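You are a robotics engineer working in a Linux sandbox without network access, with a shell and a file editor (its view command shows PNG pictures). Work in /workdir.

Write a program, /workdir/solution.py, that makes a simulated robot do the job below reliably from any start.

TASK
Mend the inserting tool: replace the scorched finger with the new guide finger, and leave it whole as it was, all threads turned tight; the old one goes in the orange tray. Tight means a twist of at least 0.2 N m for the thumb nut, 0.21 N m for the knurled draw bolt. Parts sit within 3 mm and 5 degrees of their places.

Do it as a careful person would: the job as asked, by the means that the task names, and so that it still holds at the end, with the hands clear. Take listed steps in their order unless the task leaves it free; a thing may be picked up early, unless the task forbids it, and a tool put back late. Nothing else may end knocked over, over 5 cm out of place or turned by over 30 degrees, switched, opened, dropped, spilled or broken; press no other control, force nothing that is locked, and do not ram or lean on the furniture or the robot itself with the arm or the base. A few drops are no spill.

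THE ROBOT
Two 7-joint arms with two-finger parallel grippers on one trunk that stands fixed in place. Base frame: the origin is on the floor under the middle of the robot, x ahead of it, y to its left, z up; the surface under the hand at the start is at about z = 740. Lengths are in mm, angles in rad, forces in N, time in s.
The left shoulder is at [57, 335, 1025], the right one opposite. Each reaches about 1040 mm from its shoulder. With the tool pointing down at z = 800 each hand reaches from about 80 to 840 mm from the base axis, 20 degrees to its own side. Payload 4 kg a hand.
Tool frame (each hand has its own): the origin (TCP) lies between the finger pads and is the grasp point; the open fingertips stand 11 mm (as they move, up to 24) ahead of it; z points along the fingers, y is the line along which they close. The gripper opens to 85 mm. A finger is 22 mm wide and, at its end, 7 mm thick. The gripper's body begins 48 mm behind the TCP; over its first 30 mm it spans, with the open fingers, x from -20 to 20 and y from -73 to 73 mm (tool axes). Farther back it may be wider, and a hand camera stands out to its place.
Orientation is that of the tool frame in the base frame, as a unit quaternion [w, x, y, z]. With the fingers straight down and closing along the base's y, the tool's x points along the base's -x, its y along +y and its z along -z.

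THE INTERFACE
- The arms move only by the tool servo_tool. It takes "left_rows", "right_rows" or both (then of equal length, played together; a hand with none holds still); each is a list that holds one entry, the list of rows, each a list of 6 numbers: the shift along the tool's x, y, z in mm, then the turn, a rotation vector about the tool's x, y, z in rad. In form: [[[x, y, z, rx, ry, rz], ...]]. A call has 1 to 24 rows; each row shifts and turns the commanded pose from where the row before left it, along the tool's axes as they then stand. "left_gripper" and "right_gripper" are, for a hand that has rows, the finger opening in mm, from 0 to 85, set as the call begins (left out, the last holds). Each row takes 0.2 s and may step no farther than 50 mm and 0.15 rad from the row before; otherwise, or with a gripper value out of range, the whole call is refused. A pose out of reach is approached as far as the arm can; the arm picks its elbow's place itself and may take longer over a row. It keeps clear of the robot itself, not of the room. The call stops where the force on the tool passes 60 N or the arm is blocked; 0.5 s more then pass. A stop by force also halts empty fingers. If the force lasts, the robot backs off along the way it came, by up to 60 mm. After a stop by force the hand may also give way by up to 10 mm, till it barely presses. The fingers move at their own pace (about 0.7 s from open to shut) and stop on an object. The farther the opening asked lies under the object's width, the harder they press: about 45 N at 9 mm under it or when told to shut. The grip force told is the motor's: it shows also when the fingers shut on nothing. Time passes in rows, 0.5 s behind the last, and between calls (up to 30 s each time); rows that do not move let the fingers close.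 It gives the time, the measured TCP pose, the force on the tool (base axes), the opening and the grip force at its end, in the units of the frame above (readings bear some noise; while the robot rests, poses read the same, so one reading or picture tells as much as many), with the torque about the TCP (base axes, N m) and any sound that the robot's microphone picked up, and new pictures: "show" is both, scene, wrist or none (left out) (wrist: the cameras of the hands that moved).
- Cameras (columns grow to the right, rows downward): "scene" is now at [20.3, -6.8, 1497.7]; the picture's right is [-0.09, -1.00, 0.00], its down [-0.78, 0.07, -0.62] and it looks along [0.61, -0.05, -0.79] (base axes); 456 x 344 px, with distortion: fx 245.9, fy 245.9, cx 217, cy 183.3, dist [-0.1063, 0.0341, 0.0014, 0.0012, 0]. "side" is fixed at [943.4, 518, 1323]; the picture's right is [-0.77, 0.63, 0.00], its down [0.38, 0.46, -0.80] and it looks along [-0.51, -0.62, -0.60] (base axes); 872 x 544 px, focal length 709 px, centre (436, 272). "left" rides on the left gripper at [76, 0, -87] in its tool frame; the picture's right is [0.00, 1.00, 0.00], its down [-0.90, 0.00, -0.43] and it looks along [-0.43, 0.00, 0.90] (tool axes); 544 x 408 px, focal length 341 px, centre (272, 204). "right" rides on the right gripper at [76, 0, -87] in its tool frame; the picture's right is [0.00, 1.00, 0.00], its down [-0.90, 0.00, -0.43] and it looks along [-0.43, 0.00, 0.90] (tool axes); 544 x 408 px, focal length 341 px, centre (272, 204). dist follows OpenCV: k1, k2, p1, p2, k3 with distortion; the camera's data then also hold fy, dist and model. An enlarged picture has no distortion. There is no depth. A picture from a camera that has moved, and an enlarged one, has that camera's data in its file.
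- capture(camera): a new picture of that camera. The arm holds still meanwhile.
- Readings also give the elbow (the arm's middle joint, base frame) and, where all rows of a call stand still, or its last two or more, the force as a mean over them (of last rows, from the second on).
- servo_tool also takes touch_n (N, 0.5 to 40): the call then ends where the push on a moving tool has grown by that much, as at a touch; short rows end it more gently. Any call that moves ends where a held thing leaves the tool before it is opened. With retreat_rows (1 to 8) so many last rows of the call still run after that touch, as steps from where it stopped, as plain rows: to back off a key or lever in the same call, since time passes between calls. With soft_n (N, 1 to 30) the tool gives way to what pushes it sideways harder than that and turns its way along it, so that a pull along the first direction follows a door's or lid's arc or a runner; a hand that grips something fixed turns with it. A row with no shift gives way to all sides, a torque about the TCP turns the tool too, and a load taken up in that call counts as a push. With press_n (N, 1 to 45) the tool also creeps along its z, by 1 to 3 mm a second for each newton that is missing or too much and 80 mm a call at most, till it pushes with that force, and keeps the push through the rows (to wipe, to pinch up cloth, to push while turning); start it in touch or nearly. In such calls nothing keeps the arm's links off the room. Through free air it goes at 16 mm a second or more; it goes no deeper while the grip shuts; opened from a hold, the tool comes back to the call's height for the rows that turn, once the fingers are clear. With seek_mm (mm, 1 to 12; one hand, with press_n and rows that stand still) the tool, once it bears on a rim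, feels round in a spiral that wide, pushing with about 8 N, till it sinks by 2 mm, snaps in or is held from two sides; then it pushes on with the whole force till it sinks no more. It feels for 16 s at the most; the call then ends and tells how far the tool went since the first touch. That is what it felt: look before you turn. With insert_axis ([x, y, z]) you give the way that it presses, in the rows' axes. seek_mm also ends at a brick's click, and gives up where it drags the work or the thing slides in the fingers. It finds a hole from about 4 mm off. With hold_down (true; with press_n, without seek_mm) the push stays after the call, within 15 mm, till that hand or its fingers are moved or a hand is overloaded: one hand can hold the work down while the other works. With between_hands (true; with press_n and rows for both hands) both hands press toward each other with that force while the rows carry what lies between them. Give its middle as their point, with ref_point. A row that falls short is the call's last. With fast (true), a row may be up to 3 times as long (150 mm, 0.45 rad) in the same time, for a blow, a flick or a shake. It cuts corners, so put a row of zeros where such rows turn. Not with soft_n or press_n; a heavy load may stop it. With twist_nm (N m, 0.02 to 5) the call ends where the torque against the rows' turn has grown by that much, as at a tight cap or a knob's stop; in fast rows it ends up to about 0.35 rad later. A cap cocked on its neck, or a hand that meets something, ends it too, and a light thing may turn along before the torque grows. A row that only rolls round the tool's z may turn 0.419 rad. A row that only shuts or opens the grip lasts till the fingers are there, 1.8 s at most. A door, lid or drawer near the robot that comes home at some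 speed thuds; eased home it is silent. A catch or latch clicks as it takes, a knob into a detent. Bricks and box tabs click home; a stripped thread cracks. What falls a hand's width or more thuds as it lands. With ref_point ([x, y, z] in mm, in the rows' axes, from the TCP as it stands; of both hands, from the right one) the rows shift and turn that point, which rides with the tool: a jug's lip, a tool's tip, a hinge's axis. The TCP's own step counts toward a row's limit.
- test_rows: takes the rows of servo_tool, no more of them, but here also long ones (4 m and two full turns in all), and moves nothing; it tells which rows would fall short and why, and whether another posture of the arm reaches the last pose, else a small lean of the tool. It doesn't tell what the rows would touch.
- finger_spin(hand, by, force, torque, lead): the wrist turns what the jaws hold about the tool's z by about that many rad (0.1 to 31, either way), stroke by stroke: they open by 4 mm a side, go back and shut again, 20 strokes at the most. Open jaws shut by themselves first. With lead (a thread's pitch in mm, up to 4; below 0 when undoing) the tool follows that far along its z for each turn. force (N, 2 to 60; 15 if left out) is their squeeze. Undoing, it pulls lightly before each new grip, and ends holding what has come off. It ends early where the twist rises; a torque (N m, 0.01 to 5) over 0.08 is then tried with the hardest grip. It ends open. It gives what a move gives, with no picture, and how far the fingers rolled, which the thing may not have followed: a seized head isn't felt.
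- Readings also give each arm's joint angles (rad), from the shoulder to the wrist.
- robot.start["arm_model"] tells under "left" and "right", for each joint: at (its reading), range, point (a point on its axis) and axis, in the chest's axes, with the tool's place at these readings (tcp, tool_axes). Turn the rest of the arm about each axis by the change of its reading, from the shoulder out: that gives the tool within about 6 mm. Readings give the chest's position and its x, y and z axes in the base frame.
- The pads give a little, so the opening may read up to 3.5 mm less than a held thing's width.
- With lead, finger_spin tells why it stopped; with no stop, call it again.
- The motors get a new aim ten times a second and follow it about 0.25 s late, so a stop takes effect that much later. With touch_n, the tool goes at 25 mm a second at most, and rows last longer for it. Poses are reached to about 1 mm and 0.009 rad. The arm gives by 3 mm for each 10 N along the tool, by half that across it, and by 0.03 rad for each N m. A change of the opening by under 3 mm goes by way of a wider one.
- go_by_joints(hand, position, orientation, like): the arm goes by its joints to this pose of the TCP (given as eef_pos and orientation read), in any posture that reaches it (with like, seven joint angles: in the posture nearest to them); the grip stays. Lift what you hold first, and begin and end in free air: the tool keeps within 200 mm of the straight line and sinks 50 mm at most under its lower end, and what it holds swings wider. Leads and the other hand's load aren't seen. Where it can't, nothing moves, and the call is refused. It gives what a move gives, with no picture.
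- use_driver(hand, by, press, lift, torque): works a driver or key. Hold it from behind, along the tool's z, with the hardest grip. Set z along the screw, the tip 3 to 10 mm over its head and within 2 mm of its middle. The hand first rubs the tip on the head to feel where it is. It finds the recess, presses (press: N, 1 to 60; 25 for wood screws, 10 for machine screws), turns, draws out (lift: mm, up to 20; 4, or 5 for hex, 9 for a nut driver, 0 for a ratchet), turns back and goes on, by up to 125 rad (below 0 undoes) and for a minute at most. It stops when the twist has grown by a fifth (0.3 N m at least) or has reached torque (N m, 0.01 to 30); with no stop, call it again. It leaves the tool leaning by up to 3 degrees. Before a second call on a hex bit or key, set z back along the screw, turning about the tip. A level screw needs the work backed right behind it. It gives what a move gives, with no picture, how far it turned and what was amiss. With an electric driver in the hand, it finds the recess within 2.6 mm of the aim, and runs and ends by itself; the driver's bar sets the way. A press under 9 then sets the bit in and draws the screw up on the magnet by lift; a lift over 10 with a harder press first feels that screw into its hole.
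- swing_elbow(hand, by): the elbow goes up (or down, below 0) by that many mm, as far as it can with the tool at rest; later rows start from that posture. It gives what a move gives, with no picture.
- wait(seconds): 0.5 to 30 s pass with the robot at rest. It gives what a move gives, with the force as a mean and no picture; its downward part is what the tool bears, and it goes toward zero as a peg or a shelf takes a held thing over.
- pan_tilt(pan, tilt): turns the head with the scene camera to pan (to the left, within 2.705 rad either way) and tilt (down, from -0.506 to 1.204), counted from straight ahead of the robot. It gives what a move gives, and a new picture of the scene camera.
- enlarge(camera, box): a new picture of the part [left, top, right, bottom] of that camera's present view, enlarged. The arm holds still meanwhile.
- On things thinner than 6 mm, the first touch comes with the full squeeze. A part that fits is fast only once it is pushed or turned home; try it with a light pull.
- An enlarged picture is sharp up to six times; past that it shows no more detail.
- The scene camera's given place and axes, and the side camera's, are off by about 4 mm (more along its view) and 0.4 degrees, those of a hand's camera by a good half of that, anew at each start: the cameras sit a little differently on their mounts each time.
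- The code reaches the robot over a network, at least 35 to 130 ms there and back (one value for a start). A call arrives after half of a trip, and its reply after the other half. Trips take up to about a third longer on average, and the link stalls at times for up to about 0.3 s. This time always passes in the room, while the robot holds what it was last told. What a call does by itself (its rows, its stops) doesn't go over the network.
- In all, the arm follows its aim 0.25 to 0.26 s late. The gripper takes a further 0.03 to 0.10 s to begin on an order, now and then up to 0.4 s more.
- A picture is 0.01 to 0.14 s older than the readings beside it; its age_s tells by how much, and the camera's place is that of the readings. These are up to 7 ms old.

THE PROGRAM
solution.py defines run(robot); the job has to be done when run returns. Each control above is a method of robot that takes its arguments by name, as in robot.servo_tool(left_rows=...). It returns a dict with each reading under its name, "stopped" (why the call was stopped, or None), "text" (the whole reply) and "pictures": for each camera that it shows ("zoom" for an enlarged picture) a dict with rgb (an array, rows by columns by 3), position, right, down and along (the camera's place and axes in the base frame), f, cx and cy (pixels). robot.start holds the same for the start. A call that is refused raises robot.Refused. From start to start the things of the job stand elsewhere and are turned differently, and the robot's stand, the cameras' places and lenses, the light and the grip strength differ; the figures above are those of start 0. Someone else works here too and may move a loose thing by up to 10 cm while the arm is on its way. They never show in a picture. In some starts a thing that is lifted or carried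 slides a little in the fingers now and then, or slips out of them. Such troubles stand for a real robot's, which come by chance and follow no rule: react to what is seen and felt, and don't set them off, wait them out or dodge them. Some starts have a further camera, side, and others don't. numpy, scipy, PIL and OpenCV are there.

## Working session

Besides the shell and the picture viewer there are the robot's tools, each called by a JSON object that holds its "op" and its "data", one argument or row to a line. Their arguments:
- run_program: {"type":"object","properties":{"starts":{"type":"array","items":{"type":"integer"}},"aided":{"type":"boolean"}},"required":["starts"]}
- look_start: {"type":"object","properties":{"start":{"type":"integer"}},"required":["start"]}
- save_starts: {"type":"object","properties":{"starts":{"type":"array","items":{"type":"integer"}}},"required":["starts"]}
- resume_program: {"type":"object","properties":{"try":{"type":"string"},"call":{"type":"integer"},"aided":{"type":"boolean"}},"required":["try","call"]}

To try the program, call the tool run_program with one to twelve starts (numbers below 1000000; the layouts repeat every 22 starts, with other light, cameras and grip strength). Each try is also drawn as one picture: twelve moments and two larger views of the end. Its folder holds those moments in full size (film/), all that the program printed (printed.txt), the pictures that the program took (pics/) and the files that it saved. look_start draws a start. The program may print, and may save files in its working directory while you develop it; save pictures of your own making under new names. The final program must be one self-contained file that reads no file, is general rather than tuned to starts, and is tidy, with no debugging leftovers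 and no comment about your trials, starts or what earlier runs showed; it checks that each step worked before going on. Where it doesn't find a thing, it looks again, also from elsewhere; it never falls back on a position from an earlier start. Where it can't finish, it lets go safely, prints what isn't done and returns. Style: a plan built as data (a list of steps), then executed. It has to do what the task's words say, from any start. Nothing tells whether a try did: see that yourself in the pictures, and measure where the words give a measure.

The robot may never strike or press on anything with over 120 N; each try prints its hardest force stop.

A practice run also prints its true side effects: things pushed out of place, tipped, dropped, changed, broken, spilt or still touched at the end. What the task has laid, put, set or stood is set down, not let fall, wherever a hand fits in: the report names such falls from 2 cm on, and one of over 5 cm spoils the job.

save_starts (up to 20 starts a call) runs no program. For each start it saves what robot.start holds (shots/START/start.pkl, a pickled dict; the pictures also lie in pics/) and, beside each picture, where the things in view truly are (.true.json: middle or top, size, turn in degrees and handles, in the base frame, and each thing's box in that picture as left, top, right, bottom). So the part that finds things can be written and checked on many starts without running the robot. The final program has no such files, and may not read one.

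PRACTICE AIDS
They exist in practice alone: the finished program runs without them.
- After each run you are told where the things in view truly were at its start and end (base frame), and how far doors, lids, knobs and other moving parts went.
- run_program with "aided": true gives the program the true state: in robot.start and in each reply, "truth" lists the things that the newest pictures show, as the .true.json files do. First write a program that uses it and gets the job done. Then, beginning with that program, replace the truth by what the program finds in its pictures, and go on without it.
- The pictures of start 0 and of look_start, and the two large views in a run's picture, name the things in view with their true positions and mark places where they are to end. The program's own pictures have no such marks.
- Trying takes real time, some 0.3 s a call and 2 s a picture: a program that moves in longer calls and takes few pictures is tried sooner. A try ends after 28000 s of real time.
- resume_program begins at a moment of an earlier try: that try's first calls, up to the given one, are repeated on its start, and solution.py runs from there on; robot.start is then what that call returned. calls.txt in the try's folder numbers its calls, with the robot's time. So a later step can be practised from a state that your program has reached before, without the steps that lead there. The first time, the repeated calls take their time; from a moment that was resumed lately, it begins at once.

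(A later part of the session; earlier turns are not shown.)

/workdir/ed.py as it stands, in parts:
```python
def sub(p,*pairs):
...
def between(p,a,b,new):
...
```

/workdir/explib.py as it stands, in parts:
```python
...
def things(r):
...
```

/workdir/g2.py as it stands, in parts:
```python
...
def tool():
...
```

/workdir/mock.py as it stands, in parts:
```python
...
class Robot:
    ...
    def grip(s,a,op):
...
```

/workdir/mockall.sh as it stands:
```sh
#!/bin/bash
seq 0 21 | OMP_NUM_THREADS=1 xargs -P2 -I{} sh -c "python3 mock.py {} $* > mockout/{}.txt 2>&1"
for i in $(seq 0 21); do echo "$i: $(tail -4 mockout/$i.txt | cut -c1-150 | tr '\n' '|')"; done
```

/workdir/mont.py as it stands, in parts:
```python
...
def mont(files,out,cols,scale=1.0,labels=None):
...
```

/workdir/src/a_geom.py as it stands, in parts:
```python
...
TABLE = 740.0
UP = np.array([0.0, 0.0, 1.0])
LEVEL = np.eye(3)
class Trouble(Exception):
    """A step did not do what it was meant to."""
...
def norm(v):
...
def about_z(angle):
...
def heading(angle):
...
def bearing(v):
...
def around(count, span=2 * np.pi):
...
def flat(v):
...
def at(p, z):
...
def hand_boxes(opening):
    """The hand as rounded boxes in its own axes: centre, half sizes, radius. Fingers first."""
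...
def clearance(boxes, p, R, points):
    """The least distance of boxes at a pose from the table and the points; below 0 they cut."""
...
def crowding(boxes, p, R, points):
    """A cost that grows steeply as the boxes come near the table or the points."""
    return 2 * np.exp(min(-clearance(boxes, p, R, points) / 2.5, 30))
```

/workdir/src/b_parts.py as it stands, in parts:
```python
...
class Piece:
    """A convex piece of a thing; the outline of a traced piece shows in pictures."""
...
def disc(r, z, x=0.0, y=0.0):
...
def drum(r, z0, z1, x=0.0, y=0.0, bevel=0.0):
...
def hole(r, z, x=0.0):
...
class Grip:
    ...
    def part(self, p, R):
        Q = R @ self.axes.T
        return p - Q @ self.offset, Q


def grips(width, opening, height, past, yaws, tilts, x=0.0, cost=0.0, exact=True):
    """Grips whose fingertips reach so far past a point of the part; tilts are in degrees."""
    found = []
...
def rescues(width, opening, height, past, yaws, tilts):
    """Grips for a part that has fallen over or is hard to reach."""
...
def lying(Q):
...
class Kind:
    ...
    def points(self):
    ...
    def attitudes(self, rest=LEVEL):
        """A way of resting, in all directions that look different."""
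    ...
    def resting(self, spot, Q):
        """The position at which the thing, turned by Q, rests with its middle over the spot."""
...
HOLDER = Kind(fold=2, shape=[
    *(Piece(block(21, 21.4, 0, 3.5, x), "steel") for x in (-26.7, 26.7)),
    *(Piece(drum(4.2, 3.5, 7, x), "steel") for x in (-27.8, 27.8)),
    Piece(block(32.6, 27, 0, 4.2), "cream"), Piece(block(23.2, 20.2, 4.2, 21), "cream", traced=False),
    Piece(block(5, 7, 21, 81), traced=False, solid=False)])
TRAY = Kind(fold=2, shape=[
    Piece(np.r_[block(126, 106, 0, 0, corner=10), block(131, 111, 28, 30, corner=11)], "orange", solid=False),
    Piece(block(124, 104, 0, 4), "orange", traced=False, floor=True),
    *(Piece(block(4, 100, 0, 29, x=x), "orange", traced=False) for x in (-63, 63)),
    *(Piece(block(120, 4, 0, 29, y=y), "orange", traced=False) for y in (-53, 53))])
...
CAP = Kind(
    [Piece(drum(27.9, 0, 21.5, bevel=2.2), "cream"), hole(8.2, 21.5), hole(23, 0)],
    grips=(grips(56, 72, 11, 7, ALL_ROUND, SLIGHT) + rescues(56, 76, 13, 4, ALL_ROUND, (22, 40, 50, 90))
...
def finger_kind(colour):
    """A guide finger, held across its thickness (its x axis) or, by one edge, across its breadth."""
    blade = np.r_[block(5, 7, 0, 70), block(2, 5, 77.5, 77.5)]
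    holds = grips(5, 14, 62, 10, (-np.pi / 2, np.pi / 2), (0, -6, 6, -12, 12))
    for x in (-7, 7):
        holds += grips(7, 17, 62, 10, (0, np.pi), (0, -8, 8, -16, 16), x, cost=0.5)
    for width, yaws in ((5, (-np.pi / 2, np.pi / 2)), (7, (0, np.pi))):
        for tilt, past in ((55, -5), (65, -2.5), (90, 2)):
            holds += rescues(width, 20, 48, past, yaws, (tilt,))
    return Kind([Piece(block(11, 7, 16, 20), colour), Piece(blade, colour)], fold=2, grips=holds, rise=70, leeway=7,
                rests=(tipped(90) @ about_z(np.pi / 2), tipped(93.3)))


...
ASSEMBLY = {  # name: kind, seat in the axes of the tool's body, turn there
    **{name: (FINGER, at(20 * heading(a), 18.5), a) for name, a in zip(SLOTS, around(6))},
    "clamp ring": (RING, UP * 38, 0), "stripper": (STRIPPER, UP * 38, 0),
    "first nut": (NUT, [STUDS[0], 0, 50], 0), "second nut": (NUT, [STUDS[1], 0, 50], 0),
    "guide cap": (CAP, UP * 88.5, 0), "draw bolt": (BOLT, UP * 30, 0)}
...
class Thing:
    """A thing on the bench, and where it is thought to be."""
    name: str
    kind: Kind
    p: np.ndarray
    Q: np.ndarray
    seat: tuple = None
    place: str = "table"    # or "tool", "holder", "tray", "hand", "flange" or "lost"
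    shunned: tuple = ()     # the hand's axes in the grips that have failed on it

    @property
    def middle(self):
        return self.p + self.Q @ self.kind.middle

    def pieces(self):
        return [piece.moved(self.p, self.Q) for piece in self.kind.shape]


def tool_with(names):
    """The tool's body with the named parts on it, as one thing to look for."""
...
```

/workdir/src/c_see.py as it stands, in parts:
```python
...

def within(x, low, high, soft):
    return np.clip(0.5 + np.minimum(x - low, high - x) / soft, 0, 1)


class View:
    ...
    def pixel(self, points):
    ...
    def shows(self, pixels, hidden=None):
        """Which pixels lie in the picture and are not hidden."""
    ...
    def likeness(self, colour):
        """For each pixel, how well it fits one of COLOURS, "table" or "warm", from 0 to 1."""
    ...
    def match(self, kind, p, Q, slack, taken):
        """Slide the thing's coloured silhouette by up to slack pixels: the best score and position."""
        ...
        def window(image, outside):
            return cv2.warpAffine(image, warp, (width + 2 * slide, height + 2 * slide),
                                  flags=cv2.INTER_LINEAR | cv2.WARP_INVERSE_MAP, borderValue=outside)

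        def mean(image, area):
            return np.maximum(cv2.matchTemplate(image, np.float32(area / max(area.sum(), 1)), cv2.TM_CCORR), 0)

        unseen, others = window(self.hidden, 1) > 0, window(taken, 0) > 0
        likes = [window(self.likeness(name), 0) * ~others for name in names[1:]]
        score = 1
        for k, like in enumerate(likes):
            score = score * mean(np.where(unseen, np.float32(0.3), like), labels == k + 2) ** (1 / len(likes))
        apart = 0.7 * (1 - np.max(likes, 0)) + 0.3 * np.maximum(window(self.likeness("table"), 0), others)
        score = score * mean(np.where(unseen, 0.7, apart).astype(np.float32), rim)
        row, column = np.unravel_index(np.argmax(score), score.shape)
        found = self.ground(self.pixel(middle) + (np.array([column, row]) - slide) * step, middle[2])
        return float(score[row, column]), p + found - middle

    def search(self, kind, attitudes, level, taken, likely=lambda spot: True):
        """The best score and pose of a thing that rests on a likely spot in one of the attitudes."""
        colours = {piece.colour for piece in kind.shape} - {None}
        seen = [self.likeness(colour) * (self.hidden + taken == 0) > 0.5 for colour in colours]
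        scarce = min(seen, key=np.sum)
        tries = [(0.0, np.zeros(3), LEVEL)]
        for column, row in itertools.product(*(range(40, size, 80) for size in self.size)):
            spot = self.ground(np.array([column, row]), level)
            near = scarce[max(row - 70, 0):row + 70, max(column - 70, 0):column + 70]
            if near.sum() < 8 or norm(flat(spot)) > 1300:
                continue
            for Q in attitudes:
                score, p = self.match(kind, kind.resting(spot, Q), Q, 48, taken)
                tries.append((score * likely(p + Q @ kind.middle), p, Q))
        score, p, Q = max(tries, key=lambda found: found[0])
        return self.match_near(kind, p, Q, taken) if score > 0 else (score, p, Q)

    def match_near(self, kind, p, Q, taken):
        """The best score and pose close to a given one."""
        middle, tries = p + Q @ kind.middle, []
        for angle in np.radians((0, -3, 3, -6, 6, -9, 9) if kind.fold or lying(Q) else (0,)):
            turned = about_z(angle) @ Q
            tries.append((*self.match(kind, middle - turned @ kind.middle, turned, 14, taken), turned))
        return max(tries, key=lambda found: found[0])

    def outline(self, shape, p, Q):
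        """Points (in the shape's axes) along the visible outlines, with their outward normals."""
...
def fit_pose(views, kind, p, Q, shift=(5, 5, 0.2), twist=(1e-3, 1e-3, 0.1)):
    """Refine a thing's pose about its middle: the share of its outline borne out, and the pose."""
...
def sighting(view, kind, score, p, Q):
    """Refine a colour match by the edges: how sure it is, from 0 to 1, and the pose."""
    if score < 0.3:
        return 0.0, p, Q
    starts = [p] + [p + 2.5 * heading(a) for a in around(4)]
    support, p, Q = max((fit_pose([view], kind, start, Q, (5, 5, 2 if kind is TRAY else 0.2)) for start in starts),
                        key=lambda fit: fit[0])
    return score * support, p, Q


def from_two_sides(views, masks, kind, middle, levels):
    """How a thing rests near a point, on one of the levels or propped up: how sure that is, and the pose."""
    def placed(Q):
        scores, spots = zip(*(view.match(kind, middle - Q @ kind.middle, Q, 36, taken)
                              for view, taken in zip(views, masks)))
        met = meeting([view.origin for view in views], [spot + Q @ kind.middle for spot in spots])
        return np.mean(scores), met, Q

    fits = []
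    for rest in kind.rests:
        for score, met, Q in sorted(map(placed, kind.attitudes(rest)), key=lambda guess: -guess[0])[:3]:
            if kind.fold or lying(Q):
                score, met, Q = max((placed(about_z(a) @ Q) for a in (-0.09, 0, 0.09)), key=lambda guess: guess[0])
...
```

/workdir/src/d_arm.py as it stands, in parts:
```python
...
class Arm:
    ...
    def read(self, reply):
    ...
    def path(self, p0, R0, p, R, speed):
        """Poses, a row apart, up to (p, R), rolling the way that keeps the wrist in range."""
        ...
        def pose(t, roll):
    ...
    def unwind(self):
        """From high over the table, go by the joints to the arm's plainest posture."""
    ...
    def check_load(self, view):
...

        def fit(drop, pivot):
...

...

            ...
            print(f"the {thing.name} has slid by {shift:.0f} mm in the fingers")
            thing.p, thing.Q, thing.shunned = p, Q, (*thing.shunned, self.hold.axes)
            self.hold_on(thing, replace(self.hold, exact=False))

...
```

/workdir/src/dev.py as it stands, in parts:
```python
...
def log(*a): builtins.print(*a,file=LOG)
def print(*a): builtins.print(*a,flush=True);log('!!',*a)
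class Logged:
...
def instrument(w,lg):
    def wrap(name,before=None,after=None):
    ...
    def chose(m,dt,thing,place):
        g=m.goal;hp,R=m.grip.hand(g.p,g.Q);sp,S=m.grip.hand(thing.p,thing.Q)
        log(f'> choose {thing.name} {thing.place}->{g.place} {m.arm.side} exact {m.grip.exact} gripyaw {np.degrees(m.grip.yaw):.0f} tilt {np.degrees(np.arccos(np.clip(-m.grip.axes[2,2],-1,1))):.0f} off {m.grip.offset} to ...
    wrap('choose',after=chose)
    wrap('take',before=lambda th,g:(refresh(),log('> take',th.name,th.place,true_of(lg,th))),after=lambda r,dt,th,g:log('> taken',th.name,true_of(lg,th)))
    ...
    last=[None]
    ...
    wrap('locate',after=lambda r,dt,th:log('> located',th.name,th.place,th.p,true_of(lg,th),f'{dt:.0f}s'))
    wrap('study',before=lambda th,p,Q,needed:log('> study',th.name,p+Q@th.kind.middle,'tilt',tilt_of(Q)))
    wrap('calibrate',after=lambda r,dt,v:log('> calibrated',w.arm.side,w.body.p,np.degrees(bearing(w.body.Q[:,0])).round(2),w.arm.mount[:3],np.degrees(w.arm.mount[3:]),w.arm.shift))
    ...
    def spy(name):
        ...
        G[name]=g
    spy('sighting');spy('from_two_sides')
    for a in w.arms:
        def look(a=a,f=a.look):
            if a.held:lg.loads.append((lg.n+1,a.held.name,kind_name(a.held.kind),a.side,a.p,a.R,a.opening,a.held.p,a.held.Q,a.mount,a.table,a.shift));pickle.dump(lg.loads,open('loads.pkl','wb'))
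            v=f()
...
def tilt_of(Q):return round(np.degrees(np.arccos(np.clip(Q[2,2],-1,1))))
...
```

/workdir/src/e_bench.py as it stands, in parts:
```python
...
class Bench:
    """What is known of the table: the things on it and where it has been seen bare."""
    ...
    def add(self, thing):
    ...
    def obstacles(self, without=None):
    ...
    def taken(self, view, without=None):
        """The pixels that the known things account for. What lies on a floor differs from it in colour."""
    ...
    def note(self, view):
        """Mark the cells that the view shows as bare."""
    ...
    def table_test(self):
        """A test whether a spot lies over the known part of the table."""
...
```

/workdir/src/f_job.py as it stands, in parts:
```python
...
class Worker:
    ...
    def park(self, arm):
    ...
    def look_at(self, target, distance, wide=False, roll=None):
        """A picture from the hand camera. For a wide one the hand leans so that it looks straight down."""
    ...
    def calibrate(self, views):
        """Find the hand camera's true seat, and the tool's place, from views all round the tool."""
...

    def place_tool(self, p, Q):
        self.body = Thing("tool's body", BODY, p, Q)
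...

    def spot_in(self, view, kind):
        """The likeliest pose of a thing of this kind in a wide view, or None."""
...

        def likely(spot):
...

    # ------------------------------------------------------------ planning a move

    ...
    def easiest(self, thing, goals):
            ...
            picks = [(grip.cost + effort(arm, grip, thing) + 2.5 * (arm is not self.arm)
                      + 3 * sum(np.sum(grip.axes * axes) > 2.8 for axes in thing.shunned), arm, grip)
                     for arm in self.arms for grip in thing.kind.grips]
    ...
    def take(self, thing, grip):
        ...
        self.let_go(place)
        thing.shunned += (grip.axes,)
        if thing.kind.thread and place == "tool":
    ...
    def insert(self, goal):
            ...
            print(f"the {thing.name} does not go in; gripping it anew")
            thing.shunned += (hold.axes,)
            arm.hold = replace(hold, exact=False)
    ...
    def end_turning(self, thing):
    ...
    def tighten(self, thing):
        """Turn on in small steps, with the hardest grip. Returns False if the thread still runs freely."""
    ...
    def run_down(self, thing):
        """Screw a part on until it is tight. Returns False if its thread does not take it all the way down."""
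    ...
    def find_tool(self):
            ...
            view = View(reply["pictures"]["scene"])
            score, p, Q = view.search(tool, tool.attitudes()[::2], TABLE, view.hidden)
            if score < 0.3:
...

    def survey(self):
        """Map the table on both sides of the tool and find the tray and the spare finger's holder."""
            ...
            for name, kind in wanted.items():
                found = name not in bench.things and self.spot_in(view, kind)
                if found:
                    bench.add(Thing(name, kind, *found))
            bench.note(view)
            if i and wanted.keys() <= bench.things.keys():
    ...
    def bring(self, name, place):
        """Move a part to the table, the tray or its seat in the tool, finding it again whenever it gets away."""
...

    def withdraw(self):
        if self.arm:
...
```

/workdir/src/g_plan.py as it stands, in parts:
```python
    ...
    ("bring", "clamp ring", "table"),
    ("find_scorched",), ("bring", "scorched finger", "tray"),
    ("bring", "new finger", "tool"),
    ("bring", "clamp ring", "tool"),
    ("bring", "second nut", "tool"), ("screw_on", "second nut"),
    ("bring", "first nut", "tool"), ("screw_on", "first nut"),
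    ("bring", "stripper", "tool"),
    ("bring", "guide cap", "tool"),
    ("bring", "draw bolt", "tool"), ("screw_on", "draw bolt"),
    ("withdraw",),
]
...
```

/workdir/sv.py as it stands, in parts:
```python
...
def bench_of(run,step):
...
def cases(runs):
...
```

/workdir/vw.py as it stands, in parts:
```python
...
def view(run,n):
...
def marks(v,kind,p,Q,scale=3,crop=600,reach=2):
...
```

```bash
cd /workdir && cp -r src src_034 && cat > p1.py <<'EOF'
from ed import *
sub('b_parts.py',
'''[Piece(drum(27.9, 0, 21.5, bevel=2.2), "cream"), hole(8.2, 21.5), hole(23, 0)],''',
'''[Piece(drum(27.9, 0, 21.5, bevel=2.2), "cream"), hole(8.2, 21.5), hole(23.5, 0),
     Piece(np.r_[disc(8.2, 8), disc(1, 0)], solid=False)],''',
'''        return p - Q @ self.offset, Q
''','''        return p - Q @ self.offset, Q

    def resembles(self, other):
        return np.abs(np.diag(self.axes.T @ other.axes)).sum() > 2.8 and norm(self.offset - other.offset) < 10
''',
'''        for tilt, past in ((55, -5), (65, -2.5), (90, 2)):
            holds += rescues(width, 20, 48, past, yaws, (tilt,))''',
'''        for height, (tilt, past) in itertools.product((34, 48, 62), ((55, -5), (66, -2.2), (90, 2))):
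            holds += rescues(width, width + 10, height, past, yaws, (tilt,))''',
'''# the hand's axes in the grips that have failed on it''','''# the grips that have failed on it''')
sub('a_geom.py','''    return 2 * np.exp(min(-clearance(boxes, p, R, points) / 2.5, 30))''',
'''    gap = clearance(boxes, p, R, points)
    return 2 * np.exp(min(-gap / 2.5, 30)) + 3 * min(gap, 0) ** 2''')
sub('d_arm.py','(*thing.shunned, self.hold.axes)','(*thing.shunned, self.hold)')
import re
s=open('src/f_job.py').read().replace('(grip.axes,)','(grip,)').replace('(hold.axes,)','(hold,)').replace('3 * sum(np.sum(grip.axes * axes) > 2.8 for axes in thing.shunned)','4 * sum(map(grip.resembles, thing.shunned))');open('src/f_job.py','w').write(s)
sub('c_see.py','''        likes = [window(self.likeness(name), 0) * ~others for name in names[1:]]
''','''        too_broad = np.ones((int(3 * cv2.distanceTransform(body, cv2.DIST_L2, 3).max()) + 6,) * 2)
        likes = [cv2.morphologyEx(window(self.likeness(name), 0) * ~others, cv2.MORPH_TOPHAT, too_broad)
                 for name in names[1:]]
''',
'''        """The best score and pose of a thing that rests on a likely spot in one of the attitudes."""''',
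'''        """Scores and poses, the best first, of the places where a thing may rest in one of the attitudes."""''',
'''        tries = [(0.0, np.zeros(3), LEVEL)]
''','''        tries, places = [], []
''',
'''                tries.append((score * likely(p + Q @ kind.middle), p, Q))
        score, p, Q = max(tries, key=lambda found: found[0])
        return self.match_near(kind, p, Q, taken) if score > 0 else (score, p, Q)
''','''                if score > 0.15 and likely(p + Q @ kind.middle):
                    tries.append((score, p + Q @ kind.middle, p, Q))
        for _, middle, p, Q in best_first(tries):
            if len(places) < 6 and all(norm(middle - other) > 0.6 * np.ptp(kind.points) for other, _ in places):
                places.append((middle, self.match_near(kind, p, Q, taken)))
        return best_first(found for _, found in places)
''',
'''def within(x, low, high, soft):''','''def best_first(results):
    """Results that begin with their score, in falling order."""
    return sorted(results, key=lambda result: -result[0])


def within(x, low, high, soft):''',
'''        return max(tries, key=lambda found: found[0])

    def outline''','''        return best_first(tries)[0]

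    def outline''',
'''    support, p, Q = max((fit_pose([view], kind, start, Q, (5, 5, 2 if kind is TRAY else 0.2)) for start in starts),
                        key=lambda fit: fit[0])
''','''    shift = (5, 5, 2 if kind is TRAY else 0.2)
    support, p, Q = best_first(fit_pose([view], kind, start, Q, shift) for start in starts)[0]
''')
between('c_see.py','''    fits = []
    for rest in kind.rests:''',None,'''    def evidence(fit):
        sureness, p, Q = fit
        return sureness * np.sqrt(sum(len(view.outline(kind.shape, p, Q)[0]) for view in views))

    fits = []
    for rest in kind.rests:
        for score, met, Q in best_first(map(placed, kind.attitudes(rest)))[:3]:
            if kind.fold or lying(Q):
                score, met, Q = best_first(placed(about_z(a) @ Q) for a in (-0.09, 0, 0.09))[0]
            p = min((kind.resting(at(met, z), Q) for z in levels), key=lambda p: norm(p + Q @ kind.middle - met))
            support, *pose = fit_pose(views, kind, p, Q, (5, 5, 2 if kind is TRAY else 0.3))
            fits.append((support * np.sqrt(score), *pose))
            support, *pose = fit_pose(views, kind, met - Q @ kind.middle, Q, (5, 5, 5), (0.15, 0.15, 0.1))
            fits.append(((support - 0.1) * np.sqrt(score), *pose))
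    return max(fits, key=evidence)


''')
EOF
python3 p1.py && cat > t6.py <<'EOF'
"""offline test of the two-view study"""
from sv import *
def studies(runs):
    for run in runs:
        L=open(f'runs/{run}/log.txt').read().split('\n');caps=[]
        for i,l in enumerate(L):
            if l.startswith('=== '):step=int(l.split()[1])
            m=re.match(r'> study (.*?) \[(.*?)\]',l)
            if m:name,mid,caps=m[1],np.array(m[2].split(),float),[]
            m=re.match(r'  #(\d+) capture (left|right)',l)
            if m:caps.append(int(m[1]))
            if l.startswith('> from_two'):
                t=re.search(r'at \[(.*?)\] yaw (\S+) .* tilt (\d+)',L[i+1]) if L[i+1].startswith('> located') else None
                yield run,step,name,mid,caps[-2:],l[17:21],t and np.array(eval(t[1])),t and (float(t[2]),int(t[3]))
def one(c):
    run,step,name,mid,caps,old,tp,ta=c
    b=bench_of(run,step);th=b.things[name];th.place='lost';V=[view(run,k) for k in caps];z=b.things["tool's body"].p[2]
    s,p,Q=from_two_sides(V,[b.taken(v) for v in V],th.kind,mid,[z]+[pc.points[:,2].max() for pc in b.pieces() if pc.floor])
    return f"{run[-7:]} {caps[0]} {name[:10]:10} old {old} new {s:.2f} err {None if tp is None else (p+Q@th.kind.middle-tp).round(1)} tilt {np.degrees(np.arccos(np.clip(Q[2,2],-1,1))):.0f} dir {np.degrees(bearing(Q[:,2])):.0f} true {ta}"
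if __name__=='__main__':
    from multiprocessing import Pool
    C=list(studies(sorted(os.path.basename(r) for r in glob.glob('runs/'+sys.argv[1]+'_*'))))
    for r in Pool(2).imap(one,C):print(r,flush=True)
EOF
OMP_NUM_THREADS=1 python3 t6.py '03[34]'
```

```text
start52 238 clamp ring old 0.39 new 0.51 err [ 0.7 -0.6 -1.7] tilt 12 dir 65 true (-77.0, 12)
start52 250 clamp ring old 0.39 new 0.51 err [ 0.5 -0.5 -1.4] tilt 12 dir 66 true (-77.0, 12)
start52 265 clamp ring old 0.51 new 0.57 err [ 0.6 -0.3 -1.3] tilt 14 dir 57 true (-42.0, 14)
start52 519 draw bolt  old 0.28 new 0.45 err None tilt 83 dir -57 true None
start52 525 draw bolt  old 0.31 new 0.42 err None tilt 81 dir -57 true None
start52 531 draw bolt  old 0.32 new 0.43 err None tilt 82 dir -57 true None
start52 537 draw bolt  old 0.33 new 0.48 err None tilt 83 dir -57 true None
start52 543 draw bolt  old 0.31 new 0.46 err None tilt 82 dir -57 true None
start52 549 draw bolt  old 0.34 new 0.49 err None tilt 83 dir -57 true None
start52 555 draw bolt  old 0.31 new 0.49 err None tilt 83 dir -57 true None
start52 561 draw bolt  old 0.38 new 0.44 err [-0.1 -0.4 -0.5] tilt 83 dir -57 true (-142.0, 83)
start52 584 draw bolt  old 0.40 new 0.45 err [ 1.  -0.1 -0.6] tilt 82 dir 29 true (-56.0, 83)
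start59 278 clamp ring old 0.63 new 0.62 err [-0.4  0.8 -1.5] tilt 0 dir -169 true (-38.0, 0)
start61 373 first nut  old 0.56 new 0.53 err [-0.9 -0.8 -0. ] tilt 0 dir 90 true (-176.0, 0)
start66 84 draw bolt  old 0.05 new 0.05 err None tilt 83 dir 52 true None
start66 94 draw bolt  old 0.02 new 0.03 err None tilt 82 dir -37 true None
start67 88 guide cap  old 0.68 new 0.67 err [ 0.2 -0.3 -1.3] tilt 24 dir -179 true (-91.0, 24)
start67 235 second nut old 0.55 new 0.55 err [0.6 0.1 1.5] tilt 180 dir -56 true (-173.0, 180)
start67 292 new finger old 0.41 new 0.42 err [ 68.7 -43.7   2.6] tilt 90 dir 102 true (-54.0, 93)
start68 101 stripper   old 0.56 new 0.56 err [-2.1 -0.4  0.7] tilt 100 dir 166 true (-106.0, 99)
start68 161 first nut  old 0.07 new 0.08 err None tilt 0 dir -43 true None
start68 167 first nut  old 0.09 new 0.08 err None tilt 0 dir -50 true None
start68 173 first nut  old 0.08 new 0.08 err None tilt 90 dir -171 true None
start68 179 first nut  old 0.13 new 0.12 err None tilt 90 dir -145 true None
start68 185 first nut  old 0.11 new 0.11 err None tilt 90 dir 93 true None
start68 191 first nut  old 0.15 new 0.14 err None tilt 0 dir 146 true None
start68 198 first nut  old 0.18 new 0.18 err None tilt 90 dir 79 true None
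start68 204 first nut  old 0.13 new 0.15 err None tilt 95 dir -90 true None
start68 212 first nut  old 0.19 new 0.21 err None tilt 90 dir -13 true None
start69 91 guide cap  old 0.59 new 0.54 err [0.6 0.8 0.2] tilt 180 dir -19 true (-9.0, 180)
start69 111 stripper   old 0.53 new 0.48 err [0.6 1.6 0.4] tilt 0 dir 65 true (-98.0, 0)
start69 271 scorched f old 0.55 new 0.48 err [-0.4  1.  -0.6] tilt 93 dir -21 true (160.0, 93)
start69 285 scorched f old 0.54 new 0.54 err [ 1.9 -0.1  1. ] tilt 94 dir -21 true (160.0, 93)
start69 301 scorched f old 0.51 new 0.50 err [ 1.4 -0.   0.9] tilt 93 dir -20 true (160.0, 93)
start69 315 scorched f old 0.51 new 0.50 err [1.9 0.  1.4] tilt 94 dir -20 true (160.0, 93)
start69 331 scorched f old 0.54 new 0.50 err [0.6 0.4 0.6] tilt 90 dir -20 true (160.0, 93)
start69 347 scorched f old 0.49 new 0.51 err [0.5 0.5 0.5] tilt 90 dir -20 true (160.0, 93)
start69 361 scorched f old 0.52 new 0.50 err [0.5 0.4 0.5] tilt 90 dir -20 true (160.0, 93)
start69 375 scorched f old 0.42 new 0.43 err [-1.5  0.7 -1.7] tilt 90 dir 160 true (160.0, 93)
start70 77 draw bolt  old 0.06 new 0.05 err None tilt 83 dir -104 true None
start71 155 first nut  old 0.56 new 0.54 err [1.  0.2 2.3] tilt 0 dir 161 true (-2.0, 0)
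start71 251 scorched f old 0.52 new 0.45 err [ 1.  -0.7 -0.2] tilt 90 dir -18 true (72.0, 90)
start71 270 scorched f old 0.45 new 0.45 err [ 1.3 -0.6  0.3] tilt 90 dir -18 true (72.0, 90)
start71 307 new finger old 0.57 new 0.60 err [ 0.2 -0.9  6.1] tilt 82 dir -137 true (43.0, 93)
start71 325 new finger old 0.60 new 0.62 err [ 2.   1.8 -3.8] tilt 95 dir 37 true (37.0, 93)
start71 344 new finger old 0.53 new 0.53 err [1.4 0.2 1. ] tilt 90 dir 94 true (4.0, 90)
start71 363 new finger old 0.51 new 0.51 err [ 0.1 -0.4 -0. ] tilt 90 dir 142 true (-128.0, 90)
start71 650 guide cap  old 0.14 new 0.07 err None tilt 180 dir 113 true None
start71 656 guide cap  old 0.62 new 0.60 err [ 1.1  0.  -0.8] tilt 177 dir -11 true (-108.0, 180)
start71 794 guide cap  old 0.60 new 0.63 err [ 0.4 -0.3 -0.9] tilt 180 dir 156 true (-82.0, 180)
```

```bash
cd /workdir && cat > t4.py <<'EOF'
from t6 import *
ims=[]
for c in studies(['034_start71','034_start67']):
    run,step,name,mid,caps,old,tp,ta=c
    if caps[0] not in (307,325,292,344):continue
    b=bench_of(run,step);th=b.things[name];th.place='lost';V=[view(run,k) for k in caps];z=b.things["tool's body"].p[2]
    s,p,Q=from_two_sides(V,[b.taken(v) for v in V],th.kind,mid,[z])
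    ims+=[marks(v,th.kind,p,Q,2.6,400) for v in V]
mont(ims,'v/a.png',4)
EOF
python3 t4.py
```

```text
(no output)
```

View /workdir/v/a.png

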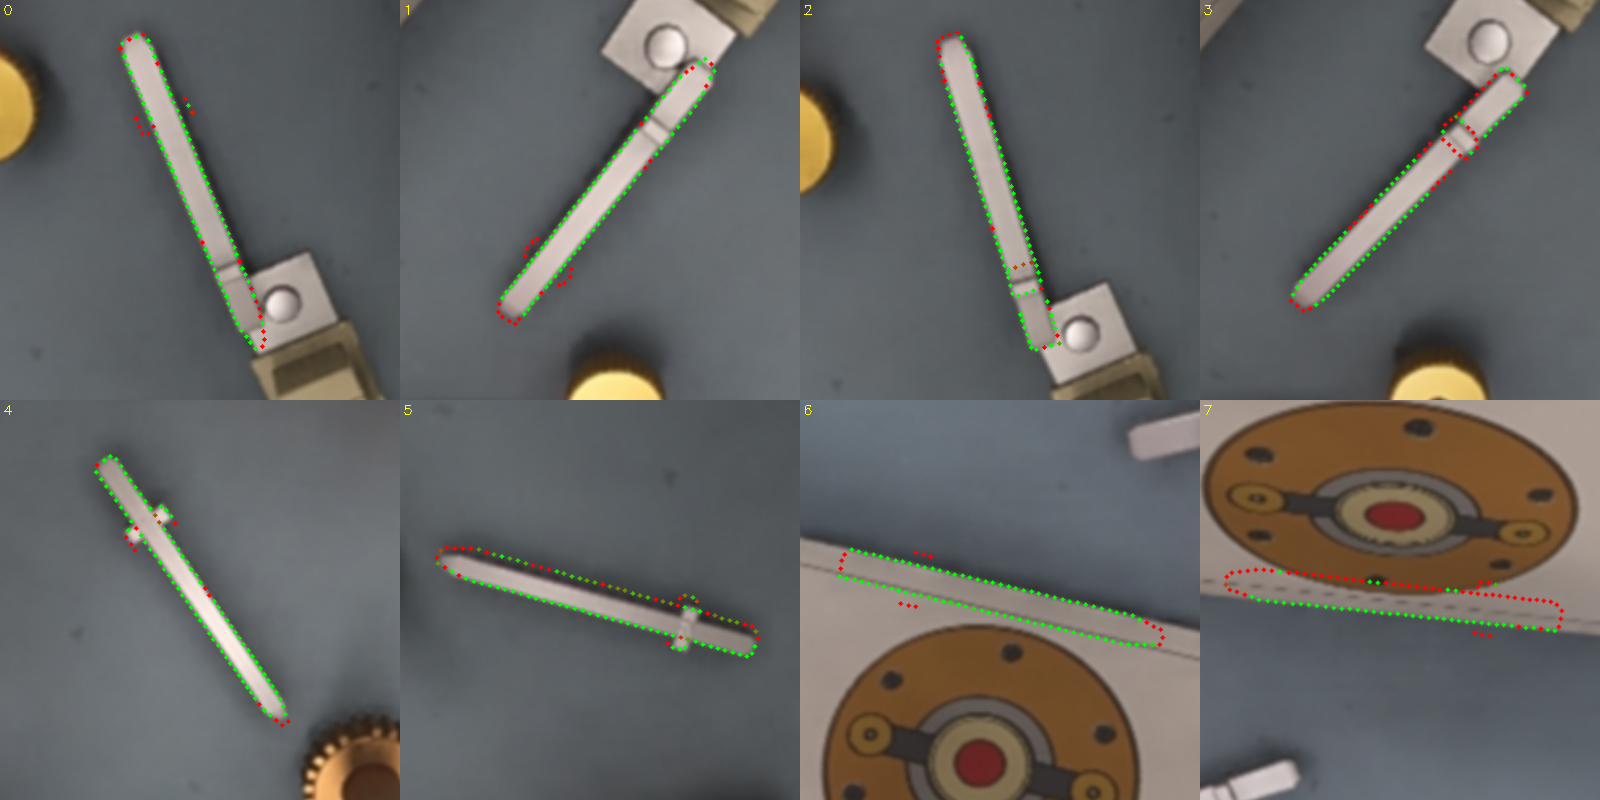

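```bash
cd /workdir && cat > p1.py <<'EOF'
from ed import *
sub('c_see.py','(support - 0.1) * np.sqrt(score)','(support - 0.13) * np.sqrt(score)')
between('f_job.py','    def spot_in(','    # ------------------------------------------------------------ planning a move','''    def sightings(self, view, kind):
        """Where a wide view seems to show a thing of this kind: how sure that is, and the pose."""
        on_table = self.bench.table_test()

        def likely(spot):
            return norm(spot - self.body.p) < 450 if kind in (TRAY, HOLDER) else on_table(spot)

        attitudes = [Q for rest in kind.rests for Q in kind.attitudes(rest)]
        places = view.search(kind, attitudes, self.body.p[2], self.bench.taken(view), likely)
        found = best_first(sighting(view, kind, *place) for place in places[:4])
        return [one for one in found if one[0] > (0.22 if kind in (TRAY, HOLDER) else 0.14)]

    def look_closely(self, thing, roll=None):
        breadth, _, height = np.ptp(thing.kind.points, axis=0)
        return self.look_at(thing.middle, 190 + 0.7 * breadth + 0.3 * height, roll=roll)

    def locate(self, thing):
        """Look closely at a loose thing; where it is not as it was left, search round about."""
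        if thing.place == "table":
            view = self.look_closely(thing)
            match = view.match_near(thing.kind, thing.p, thing.Q, self.bench.taken(view, thing))
            sureness, p, Q = sighting(view, thing.kind, *match)
            if sureness > 0.24:
                thing.p, thing.Q = p, Q
                return
            print(f"the {thing.name} is not as it was left; looking for it")
        thing.place, studied = "lost", []
        for i, view in enumerate(self.views_round(at(thing.middle, TABLE))):
            guesses = [replace(thing, p=p, Q=Q, place="table") for _, p, Q in self.sightings(view, thing.kind)]
            fresh = [guess for guess in guesses if all(norm(guess.middle - seen) > 12 for _, seen, _, _ in studied)]
            for guess in [None] + fresh[:2]:
                studied = best_first(studied + ([self.study(guess)] if guess else []))
                if studied and studied[0][0] > max(0.44 - 0.04 * i, 0.26):
                    return self.note_found(thing, *studied[0][2:])
        raise Trouble(f"the {thing.name} is nowhere to be seen")

    def views_round(self, spot):
        """Wide views, first of the spot and then of the table farther and farther from it."""
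        rings = [r * heading(a + bearing(-spot)) for r, count in ((130, 3), (280, 6)) for a in around(count)]
        searches = [(spot, 280, None), (spot, 380, 1.5), (spot, 280, -1.5), *((spot + v, 380, None) for v in rings)]
        for target, distance, roll in searches:
            if self.bench.table_test()(target) and norm(flat(target - self.arm.shoulder)) < 900:
                view = self.look_at(target, distance, wide=True, roll=roll)
                self.bench.note(view)
                yield view

    def study(self, guess):
        """Look at a sighted thing from two sides: how sure it is there, where it was sighted, and its pose."""
        roll = np.copysign(1.2, self.arm.roll)
        views = [self.look_closely(guess, roll), self.look_closely(guess, -roll)]
        levels = [self.body.p[2]] + [piece.points[:, 2].max() for piece in self.bench.pieces() if piece.floor]
        sureness, p, Q = from_two_sides(views, list(map(self.bench.taken, views)), guess.kind, guess.middle, levels)
        return sureness, guess.middle, p, Q

    def note_found(self, thing, p, Q):
        kind, tray = thing.kind, self.bench.things["tray"]
        turned_over = kind.fold and not lying(Q) and Q[:, 0] @ thing.Q[:, 0] < 0
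        thing.p, thing.Q, thing.place = p, Q @ about_z(np.pi * bool(turned_over)), "table"
        if thing is not tray and np.all(np.abs(tray.Q.T @ (thing.middle - tray.p)) < [60, 50, 22]):
            thing.place = "tray"
        elif np.linalg.norm((kind.points @ Q.T + p - self.body.p)[:, :2], axis=1).min() < 92:
            thing.place = "flange"

''')
sub('f_job.py','''                found = name not in bench.things and self.spot_in(view, kind)
                if found:
                    bench.add(Thing(name, kind, *found))
''','''                found = name not in bench.things and self.sightings(view, kind)
                if found:
                    bench.add(Thing(name, kind, *found[0][1:]))
''')
between('f_job.py','            score, p, Q = view.search(tool, tool.attitudes()[::2]','    def survey(','''            for score, p, Q in view.search(tool, tool.attitudes()[::2], TABLE, view.hidden)[:2]:
                if score > 0.3 and self.confirm_tool(tool, p, Q):
                    return
        raise Trouble("the tool is nowhere to be seen")

''')
sub('f_job.py','''    def place_tool(self, p, Q):''','''    def confirm_tool(self, tool, p, Q):
        """Look with the nearer hand where the head has seen the tool. Returns whether it is there."""
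        self.bench = Bench(p)
        self.place_tool(p, Q)
        self.arm = min(self.arms, key=lambda arm: norm(flat(p - arm.shoulder)))
        self.arm.unwind()
        view = self.look_at(p, 380, wide=True)
        for score, p, Q in view.search(tool, tool.attitudes(), TABLE, view.hidden * 0)[:1]:
            support, p, Q = fit_pose([view], tool, p, Q, (5, 5, 2))
            if score * support > 0.25:
                self.place_tool(p, Q)
                self.bench.note(view)
                self.calibrate([view])
                return True
        self.park(self.arm)
        return False

    def place_tool(self, p, Q):''',
'''    def withdraw(self):''','''    def check_tight(self, name):
        """Tightening one nut can ease the other."""
        thing = self.bench.things[name]
        if not self.tighten(thing):
            self.run_down(thing)
        self.end_turning(thing)

    def check_lies(self, name, place):
        """See that a part lies where it was let go; if it lies elsewhere, bring it again."""
        thing = self.bench.things[name]
        for _ in range(3):
            thing.place = "lost"
            try:
                self.locate(thing)
            except Trouble as doubt:
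                return print(f"{doubt}; it was let go in the {place}")
            if thing.place == place:
                return
            self.bring(name, place)
        raise Trouble(f"the {name} does not stay in the {place}")

    def inspect(self):
        roll = np.copysign(1.2, self.arm.roll)
        views = [self.look_at(self.body.p + 25 * UP, 255, roll=side) for side in (roll, -roll)]
        support, _, _ = fit_pose(views, tool_with(ASSEMBLY), self.body.p, self.body.Q, (1, 1, 1), (1e-3, 1e-3, 0.01))
        if support < 0.5:
            raise Trouble("the tool does not look whole")

    def withdraw(self):''')
sub('g_plan.py','''("bring", "scorched finger", "tray"),
''','''("bring", "scorched finger", "tray"), ("check_lies", "scorched finger", "tray"),
''','''("screw_on", "first nut"),
''','''("screw_on", "first nut"), ("check_tight", "second nut"),
''','''    ("withdraw",),''','''    ("inspect",), ("withdraw",),''')
sub('dev.py',"wrap('study',before=lambda th,p,Q,needed:log('> study',th.name,p+Q@th.kind.middle,'tilt',tilt_of(Q)))","wrap('study',before=lambda th:log('> study',th.name,th.middle,'tilt',tilt_of(th.Q)))",
"""f'{dt:.1f}s')
    wrap('choose'""","""f'{dt:.1f}s','gaps %.1f %.1f'%tuple(clearance(hand_boxes(m.grip.opening),a,b,w.bench.obstacles(thing)) for a,b in((sp,S),(hp,R))))
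    wrap('choose'""",
"spy('sighting');spy('from_two_sides')","""spy('sighting');spy('from_two_sides')
    def inspect(f=w.inspect,fp=fit_pose):
        spy('fit_pose');f();G['fit_pose']=fp
    w.inspect=inspect""")
EOF
python3 p1.py && cat > t7.py <<'EOF'
"""offline test of the wide search"""
from sv import *
def one(c):
    run,step,call,name,tp,ta=c
    if run=='034_start68' and name=='first nut':tp=np.array([412,404,752.])
    if tp is None:return None
    b=bench_of(run,step);th=b.things[name];th.place='lost';v=view(run,call);k=th.kind;t=time.time()
    pl=v.search(k,[Q for r in k.rests for Q in k.attitudes(r)],b.things["tool's body"].p[2],b.taken(v),b.table_test())
    F=best_first(sighting(v,k,*p) for p in pl[:4])
    return f"{run[-7:]} {call} {name[:10]:10} vis {int(v.shows(v.pixel(tp[None]))[0])} "+' '.join(f"{s:.2f}@{norm(flat(p+Q@k.middle-tp)):.0f}" for s,p,Q in F)+f' {time.time()-t:.1f}s'
if __name__=='__main__':
    from multiprocessing import Pool
    C=cases(sorted(os.path.basename(r) for r in glob.glob('runs/'+sys.argv[1]+'_*')))
    for r in Pool(2).imap(one,C):
        if r:print(r,flush=True)
EOF
OMP_NUM_THREADS=1 python3 t7.py '034'
```

```text
start67 86 guide cap  vis 1 0.29@2 0.00@216 0.00@142 0.00@171 0.7s
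start67 233 second nut vis 1 0.81@0 0.11@122 0.10@121 0.00@122 0.4s
start67 290 new finger vis 1 0.54@1 0.43@200 0.27@83 0.08@129 1.2s
start68 99 stripper   vis 1 0.61@2 0.09@203 0.04@72 0.03@103 0.7s
start68 159 first nut  vis 1 0.14@204 0.10@177 0.10@172 0.07@259 0.8s
start68 165 first nut  vis 1 0.24@319 0.21@200 0.13@187 0.10@174 0.7s
start68 171 first nut  vis 1 0.22@211 0.10@188 0.08@286 0.07@206 0.7s
start68 177 first nut  vis 1 0.18@29 0.17@298 0.16@191 0.14@315 0.6s
start68 183 first nut  vis 0 0.26@168 0.24@460 0.13@277 0.10@201 0.7s
start68 189 first nut  vis 1 0.14@254 0.14@197 0.11@263 0.08@302 0.5s
start68 196 first nut  vis 1 0.44@2 0.18@29 0.16@22 0.09@122 0.4s
start68 202 first nut  vis 1 0.29@4 0.21@300 0.11@165 0.10@180 0.6s
start68 208 first nut  vis 0 0.18@499 0.12@263 0.12@284 0.10@303 0.8s
start68 210 first nut  vis 0 0.13@313 0.12@251 0.09@247 0.07@239 0.4s
start69 87 guide cap  vis 0 0.21@285 0.17@18 0.11@238 0.05@326 0.8s
start69 89 guide cap  vis 1 0.60@2 0.18@14 0.12@285 0.08@243 0.9s
start69 109 stripper   vis 1 0.52@1 0.10@100 0.09@165 0.07@56 0.6s
start69 269 scorched f vis 1 0.51@2 0.11@33 0.10@36 0.00@116 0.5s
start69 283 scorched f vis 1 0.36@0 0.11@29 0.00@180 0.00@156 0.6s
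start69 299 scorched f vis 1 0.37@2 0.00@39 0.00@182 0.00@157 0.5s
start69 313 scorched f vis 1 0.37@1 0.09@37 0.00@39 0.00@178 0.6s
start69 329 scorched f vis 1 0.36@2 0.13@29 0.00@180 0.00@156 0.5s
start69 345 scorched f vis 1 0.37@1 0.00@37 0.00@182 0.00@155 0.5s
start69 359 scorched f vis 1 0.55@1 0.00@38 0.00@39 0.00@182 0.5s
start69 373 scorched f vis 1 0.56@1 0.00@38 0.00@179 0.00@157 0.5s
start71 153 first nut  vis 1 0.74@1 0.23@175 0.19@151 0.15@59 0.7s
start71 249 scorched f vis 1 0.46@1 0.00@225 0.00@190 0.00@162 0.5s
start71 268 scorched f vis 1 0.60@1 0.14@37 0.00@174 0.00@218 0.5s
start71 305 new finger vis 1 0.39@96 0.36@2 0.09@123 0.07@76 0.9s
start71 323 new finger vis 1 0.66@0 0.33@105 0.32@133 0.03@209 0.9s
start71 342 new finger vis 1 0.64@4 0.30@192 0.11@132 0.05@153 1.2s
start71 361 new finger vis 1 0.69@1 0.42@191 0.31@105 0.06@177 1.1s
start71 648 guide cap  vis 0 0.17@191 0.05@299 0.04@213 0.00@198 0.9s
start71 654 guide cap  vis 1 0.56@3 0.36@10 0.17@6 0.14@271 0.9s
start71 792 guide cap  vis 1 0.57@1 0.09@16 0.02@39 0.02@38 0.3s
```

```bash
cd /workdir && python3 mk.py && time ./mockall.sh; cat mockout/*/log.txt | grep "^> choose" | awk '{print $3,$4,$5, $(NF-1), $NF}' | awk '{k=$1" "$2" "$3; a=$(NF-1)<$NF?$(NF-1):$NF; if(!(k in m)||a<m[k])m[k]=a} END{for(k in m)print k,m[k]}' | sort
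```

```text
0: the scorched finger is nowhere to be seen; it was let go in the tray|done 829.6 480 {'draw bolt': 32, 'first nut': 41, 'second nut': 41}|layout 0 OK|
1: the scorched finger is nowhere to be seen; it was let go in the tray|done 826.4 479 {'draw bolt': 32, 'first nut': 41, 'second nut': 41}|layout 1 OK|
2: the scorched finger is nowhere to be seen; it was let go in the tray|done 805.8 474 {'draw bolt': 32, 'first nut': 41, 'second nut': 41}|layout 2 OK|
3: the scorched finger is nowhere to be seen; it was let go in the tray|done 809.6 474 {'draw bolt': 32, 'first nut': 41, 'second nut': 41}|layout 3 OK|
4: the scorched finger is nowhere to be seen; it was let go in the tray|done 825.6 478 {'draw bolt': 32, 'first nut': 41, 'second nut': 41}|layout 4 OK|
5: the scorched finger is nowhere to be seen; it was let go in the tray|done 829.4 480 {'draw bolt': 32, 'first nut': 41, 'second nut': 41}|layout 5 OK|
6: the scorched finger is nowhere to be seen; it was let go in the tray|done 822.2 478 {'draw bolt': 32, 'first nut': 41, 'second nut': 41}|layout 6 OK|
7: the scorched finger is nowhere to be seen; it was let go in the tray|done 861.2 494 {'draw bolt': 32, 'first nut': 41, 'second nut': 41}|layout 7 OK|
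8: the scorched finger is nowhere to be seen; it was let go in the tray|done 869.4 498 {'draw bolt': 32, 'first nut': 41, 'second nut': 41}|layout 8 OK|
9: the scorched finger is nowhere to be seen; it was let go in the tray|done 826.0 475 {'draw bolt': 32, 'first nut': 41, 'second nut': 41}|layout 9 OK|
10: the scorched finger is nowhere to be seen; it was let go in the tray|done 829.0 482 {'draw bolt': 32, 'first nut': 41, 'second nut': 41}|layout 10 OK|
11: the scorched finger is nowhere to be seen; it was let go in the tray|done 833.2 482 {'draw bolt': 32, 'first nut': 41, 'second nut': 41}|layout 11 OK|
12: the scorched finger is nowhere to be seen; it was let go in the tray|done 824.2 477 {'draw bolt': 32, 'first nut': 41, 'second nut': 41}|layout 12 OK|
13: the scorched finger is nowhere to be seen; it was let go in the tray|done 813.2 478 {'draw bolt': 32, 'first nut': 41, 'second nut': 41}|layout 13 OK|
14: the scorched finger is nowhere to be seen; it was let go in the tray|done 829.2 482 {'draw bolt': 32, 'first nut': 41, 'second nut': 41}|layout 14 OK|
15: the scorched finger is nowhere to be seen; it was let go in the tray|done 823.6 474 {'draw bolt': 32, 'first nut': 41, 'second nut': 41}|layout 15 OK|
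16: the scorched finger is nowhere to be seen; it was let go in the tray|done 830.4 483 {'draw bolt': 32, 'first nut': 41, 'second nut': 41}|layout 16 OK|
17: the scorched finger is nowhere to be seen; it was let go in the tray|done 827.4 480 {'draw bolt': 32, 'first nut': 41, 'second nut': 41}|layout 17 OK|
18: the scorched finger is nowhere to be seen; it was let go in the tray|done 820.6 477 {'draw bolt': 32, 'first nut': 41, 'second nut': 41}|layout 18 OK|
19: the scorched finger is nowhere to be seen; it was let go in the tray|done 822.2 479 {'draw bolt': 32, 'first nut': 41, 'second nut': 41}|layout 19 OK|
20: the scorched finger has slid by 14 mm in the fingers|the scorched finger is nowhere to be seen; it was let go in the tray|done 848.8 490 {'draw bolt': 32, 'first nut': 41, 'second nut': 41}|layout 20 OK|
21: the scorched finger is nowhere to be seen; it was let go in the tray|done 821.6 485 {'draw bolt': 32, 'first nut': 41, 'second nut': 41}|layout 21 OK|
clamp ring hand->table 6.7
clamp ring hand->tool 9.4
clamp ring table->tool 6.8
clamp ring tool->table 6.7
draw bolt hand->table 5.6
draw bolt hand->tool 2.9
draw bolt table->tool 2.9
draw bolt tool->table 2.9
first nut hand->table 5.4
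first nut hand->tool 6.0
first nut table->tool 5.6
guide cap hand->table 6.6
guide cap hand->tool 9.5
guide cap table->tool 6.6
guide cap tool->table 6.6
new finger hand->tool 0.4
new finger holder->tool 0.4
scorched finger hand->tray 0.8
scorched finger tool->tray 1.1
second nut hand->table 4.1
second nut hand->tool 5.1
second nut table->tool 5.1
stripper hand->table left 20.0
stripper hand->table right 20.0
stripper hand->tool left 1.7
stripper hand->tool right 1.9
stripper table->tool left 1.7
stripper table->tool right 1.9
stripper tool->table left 1.2
stripper tool->table right 1.9
real	6m19.745s
user	11m29.430s
sys	0m22.380s
```

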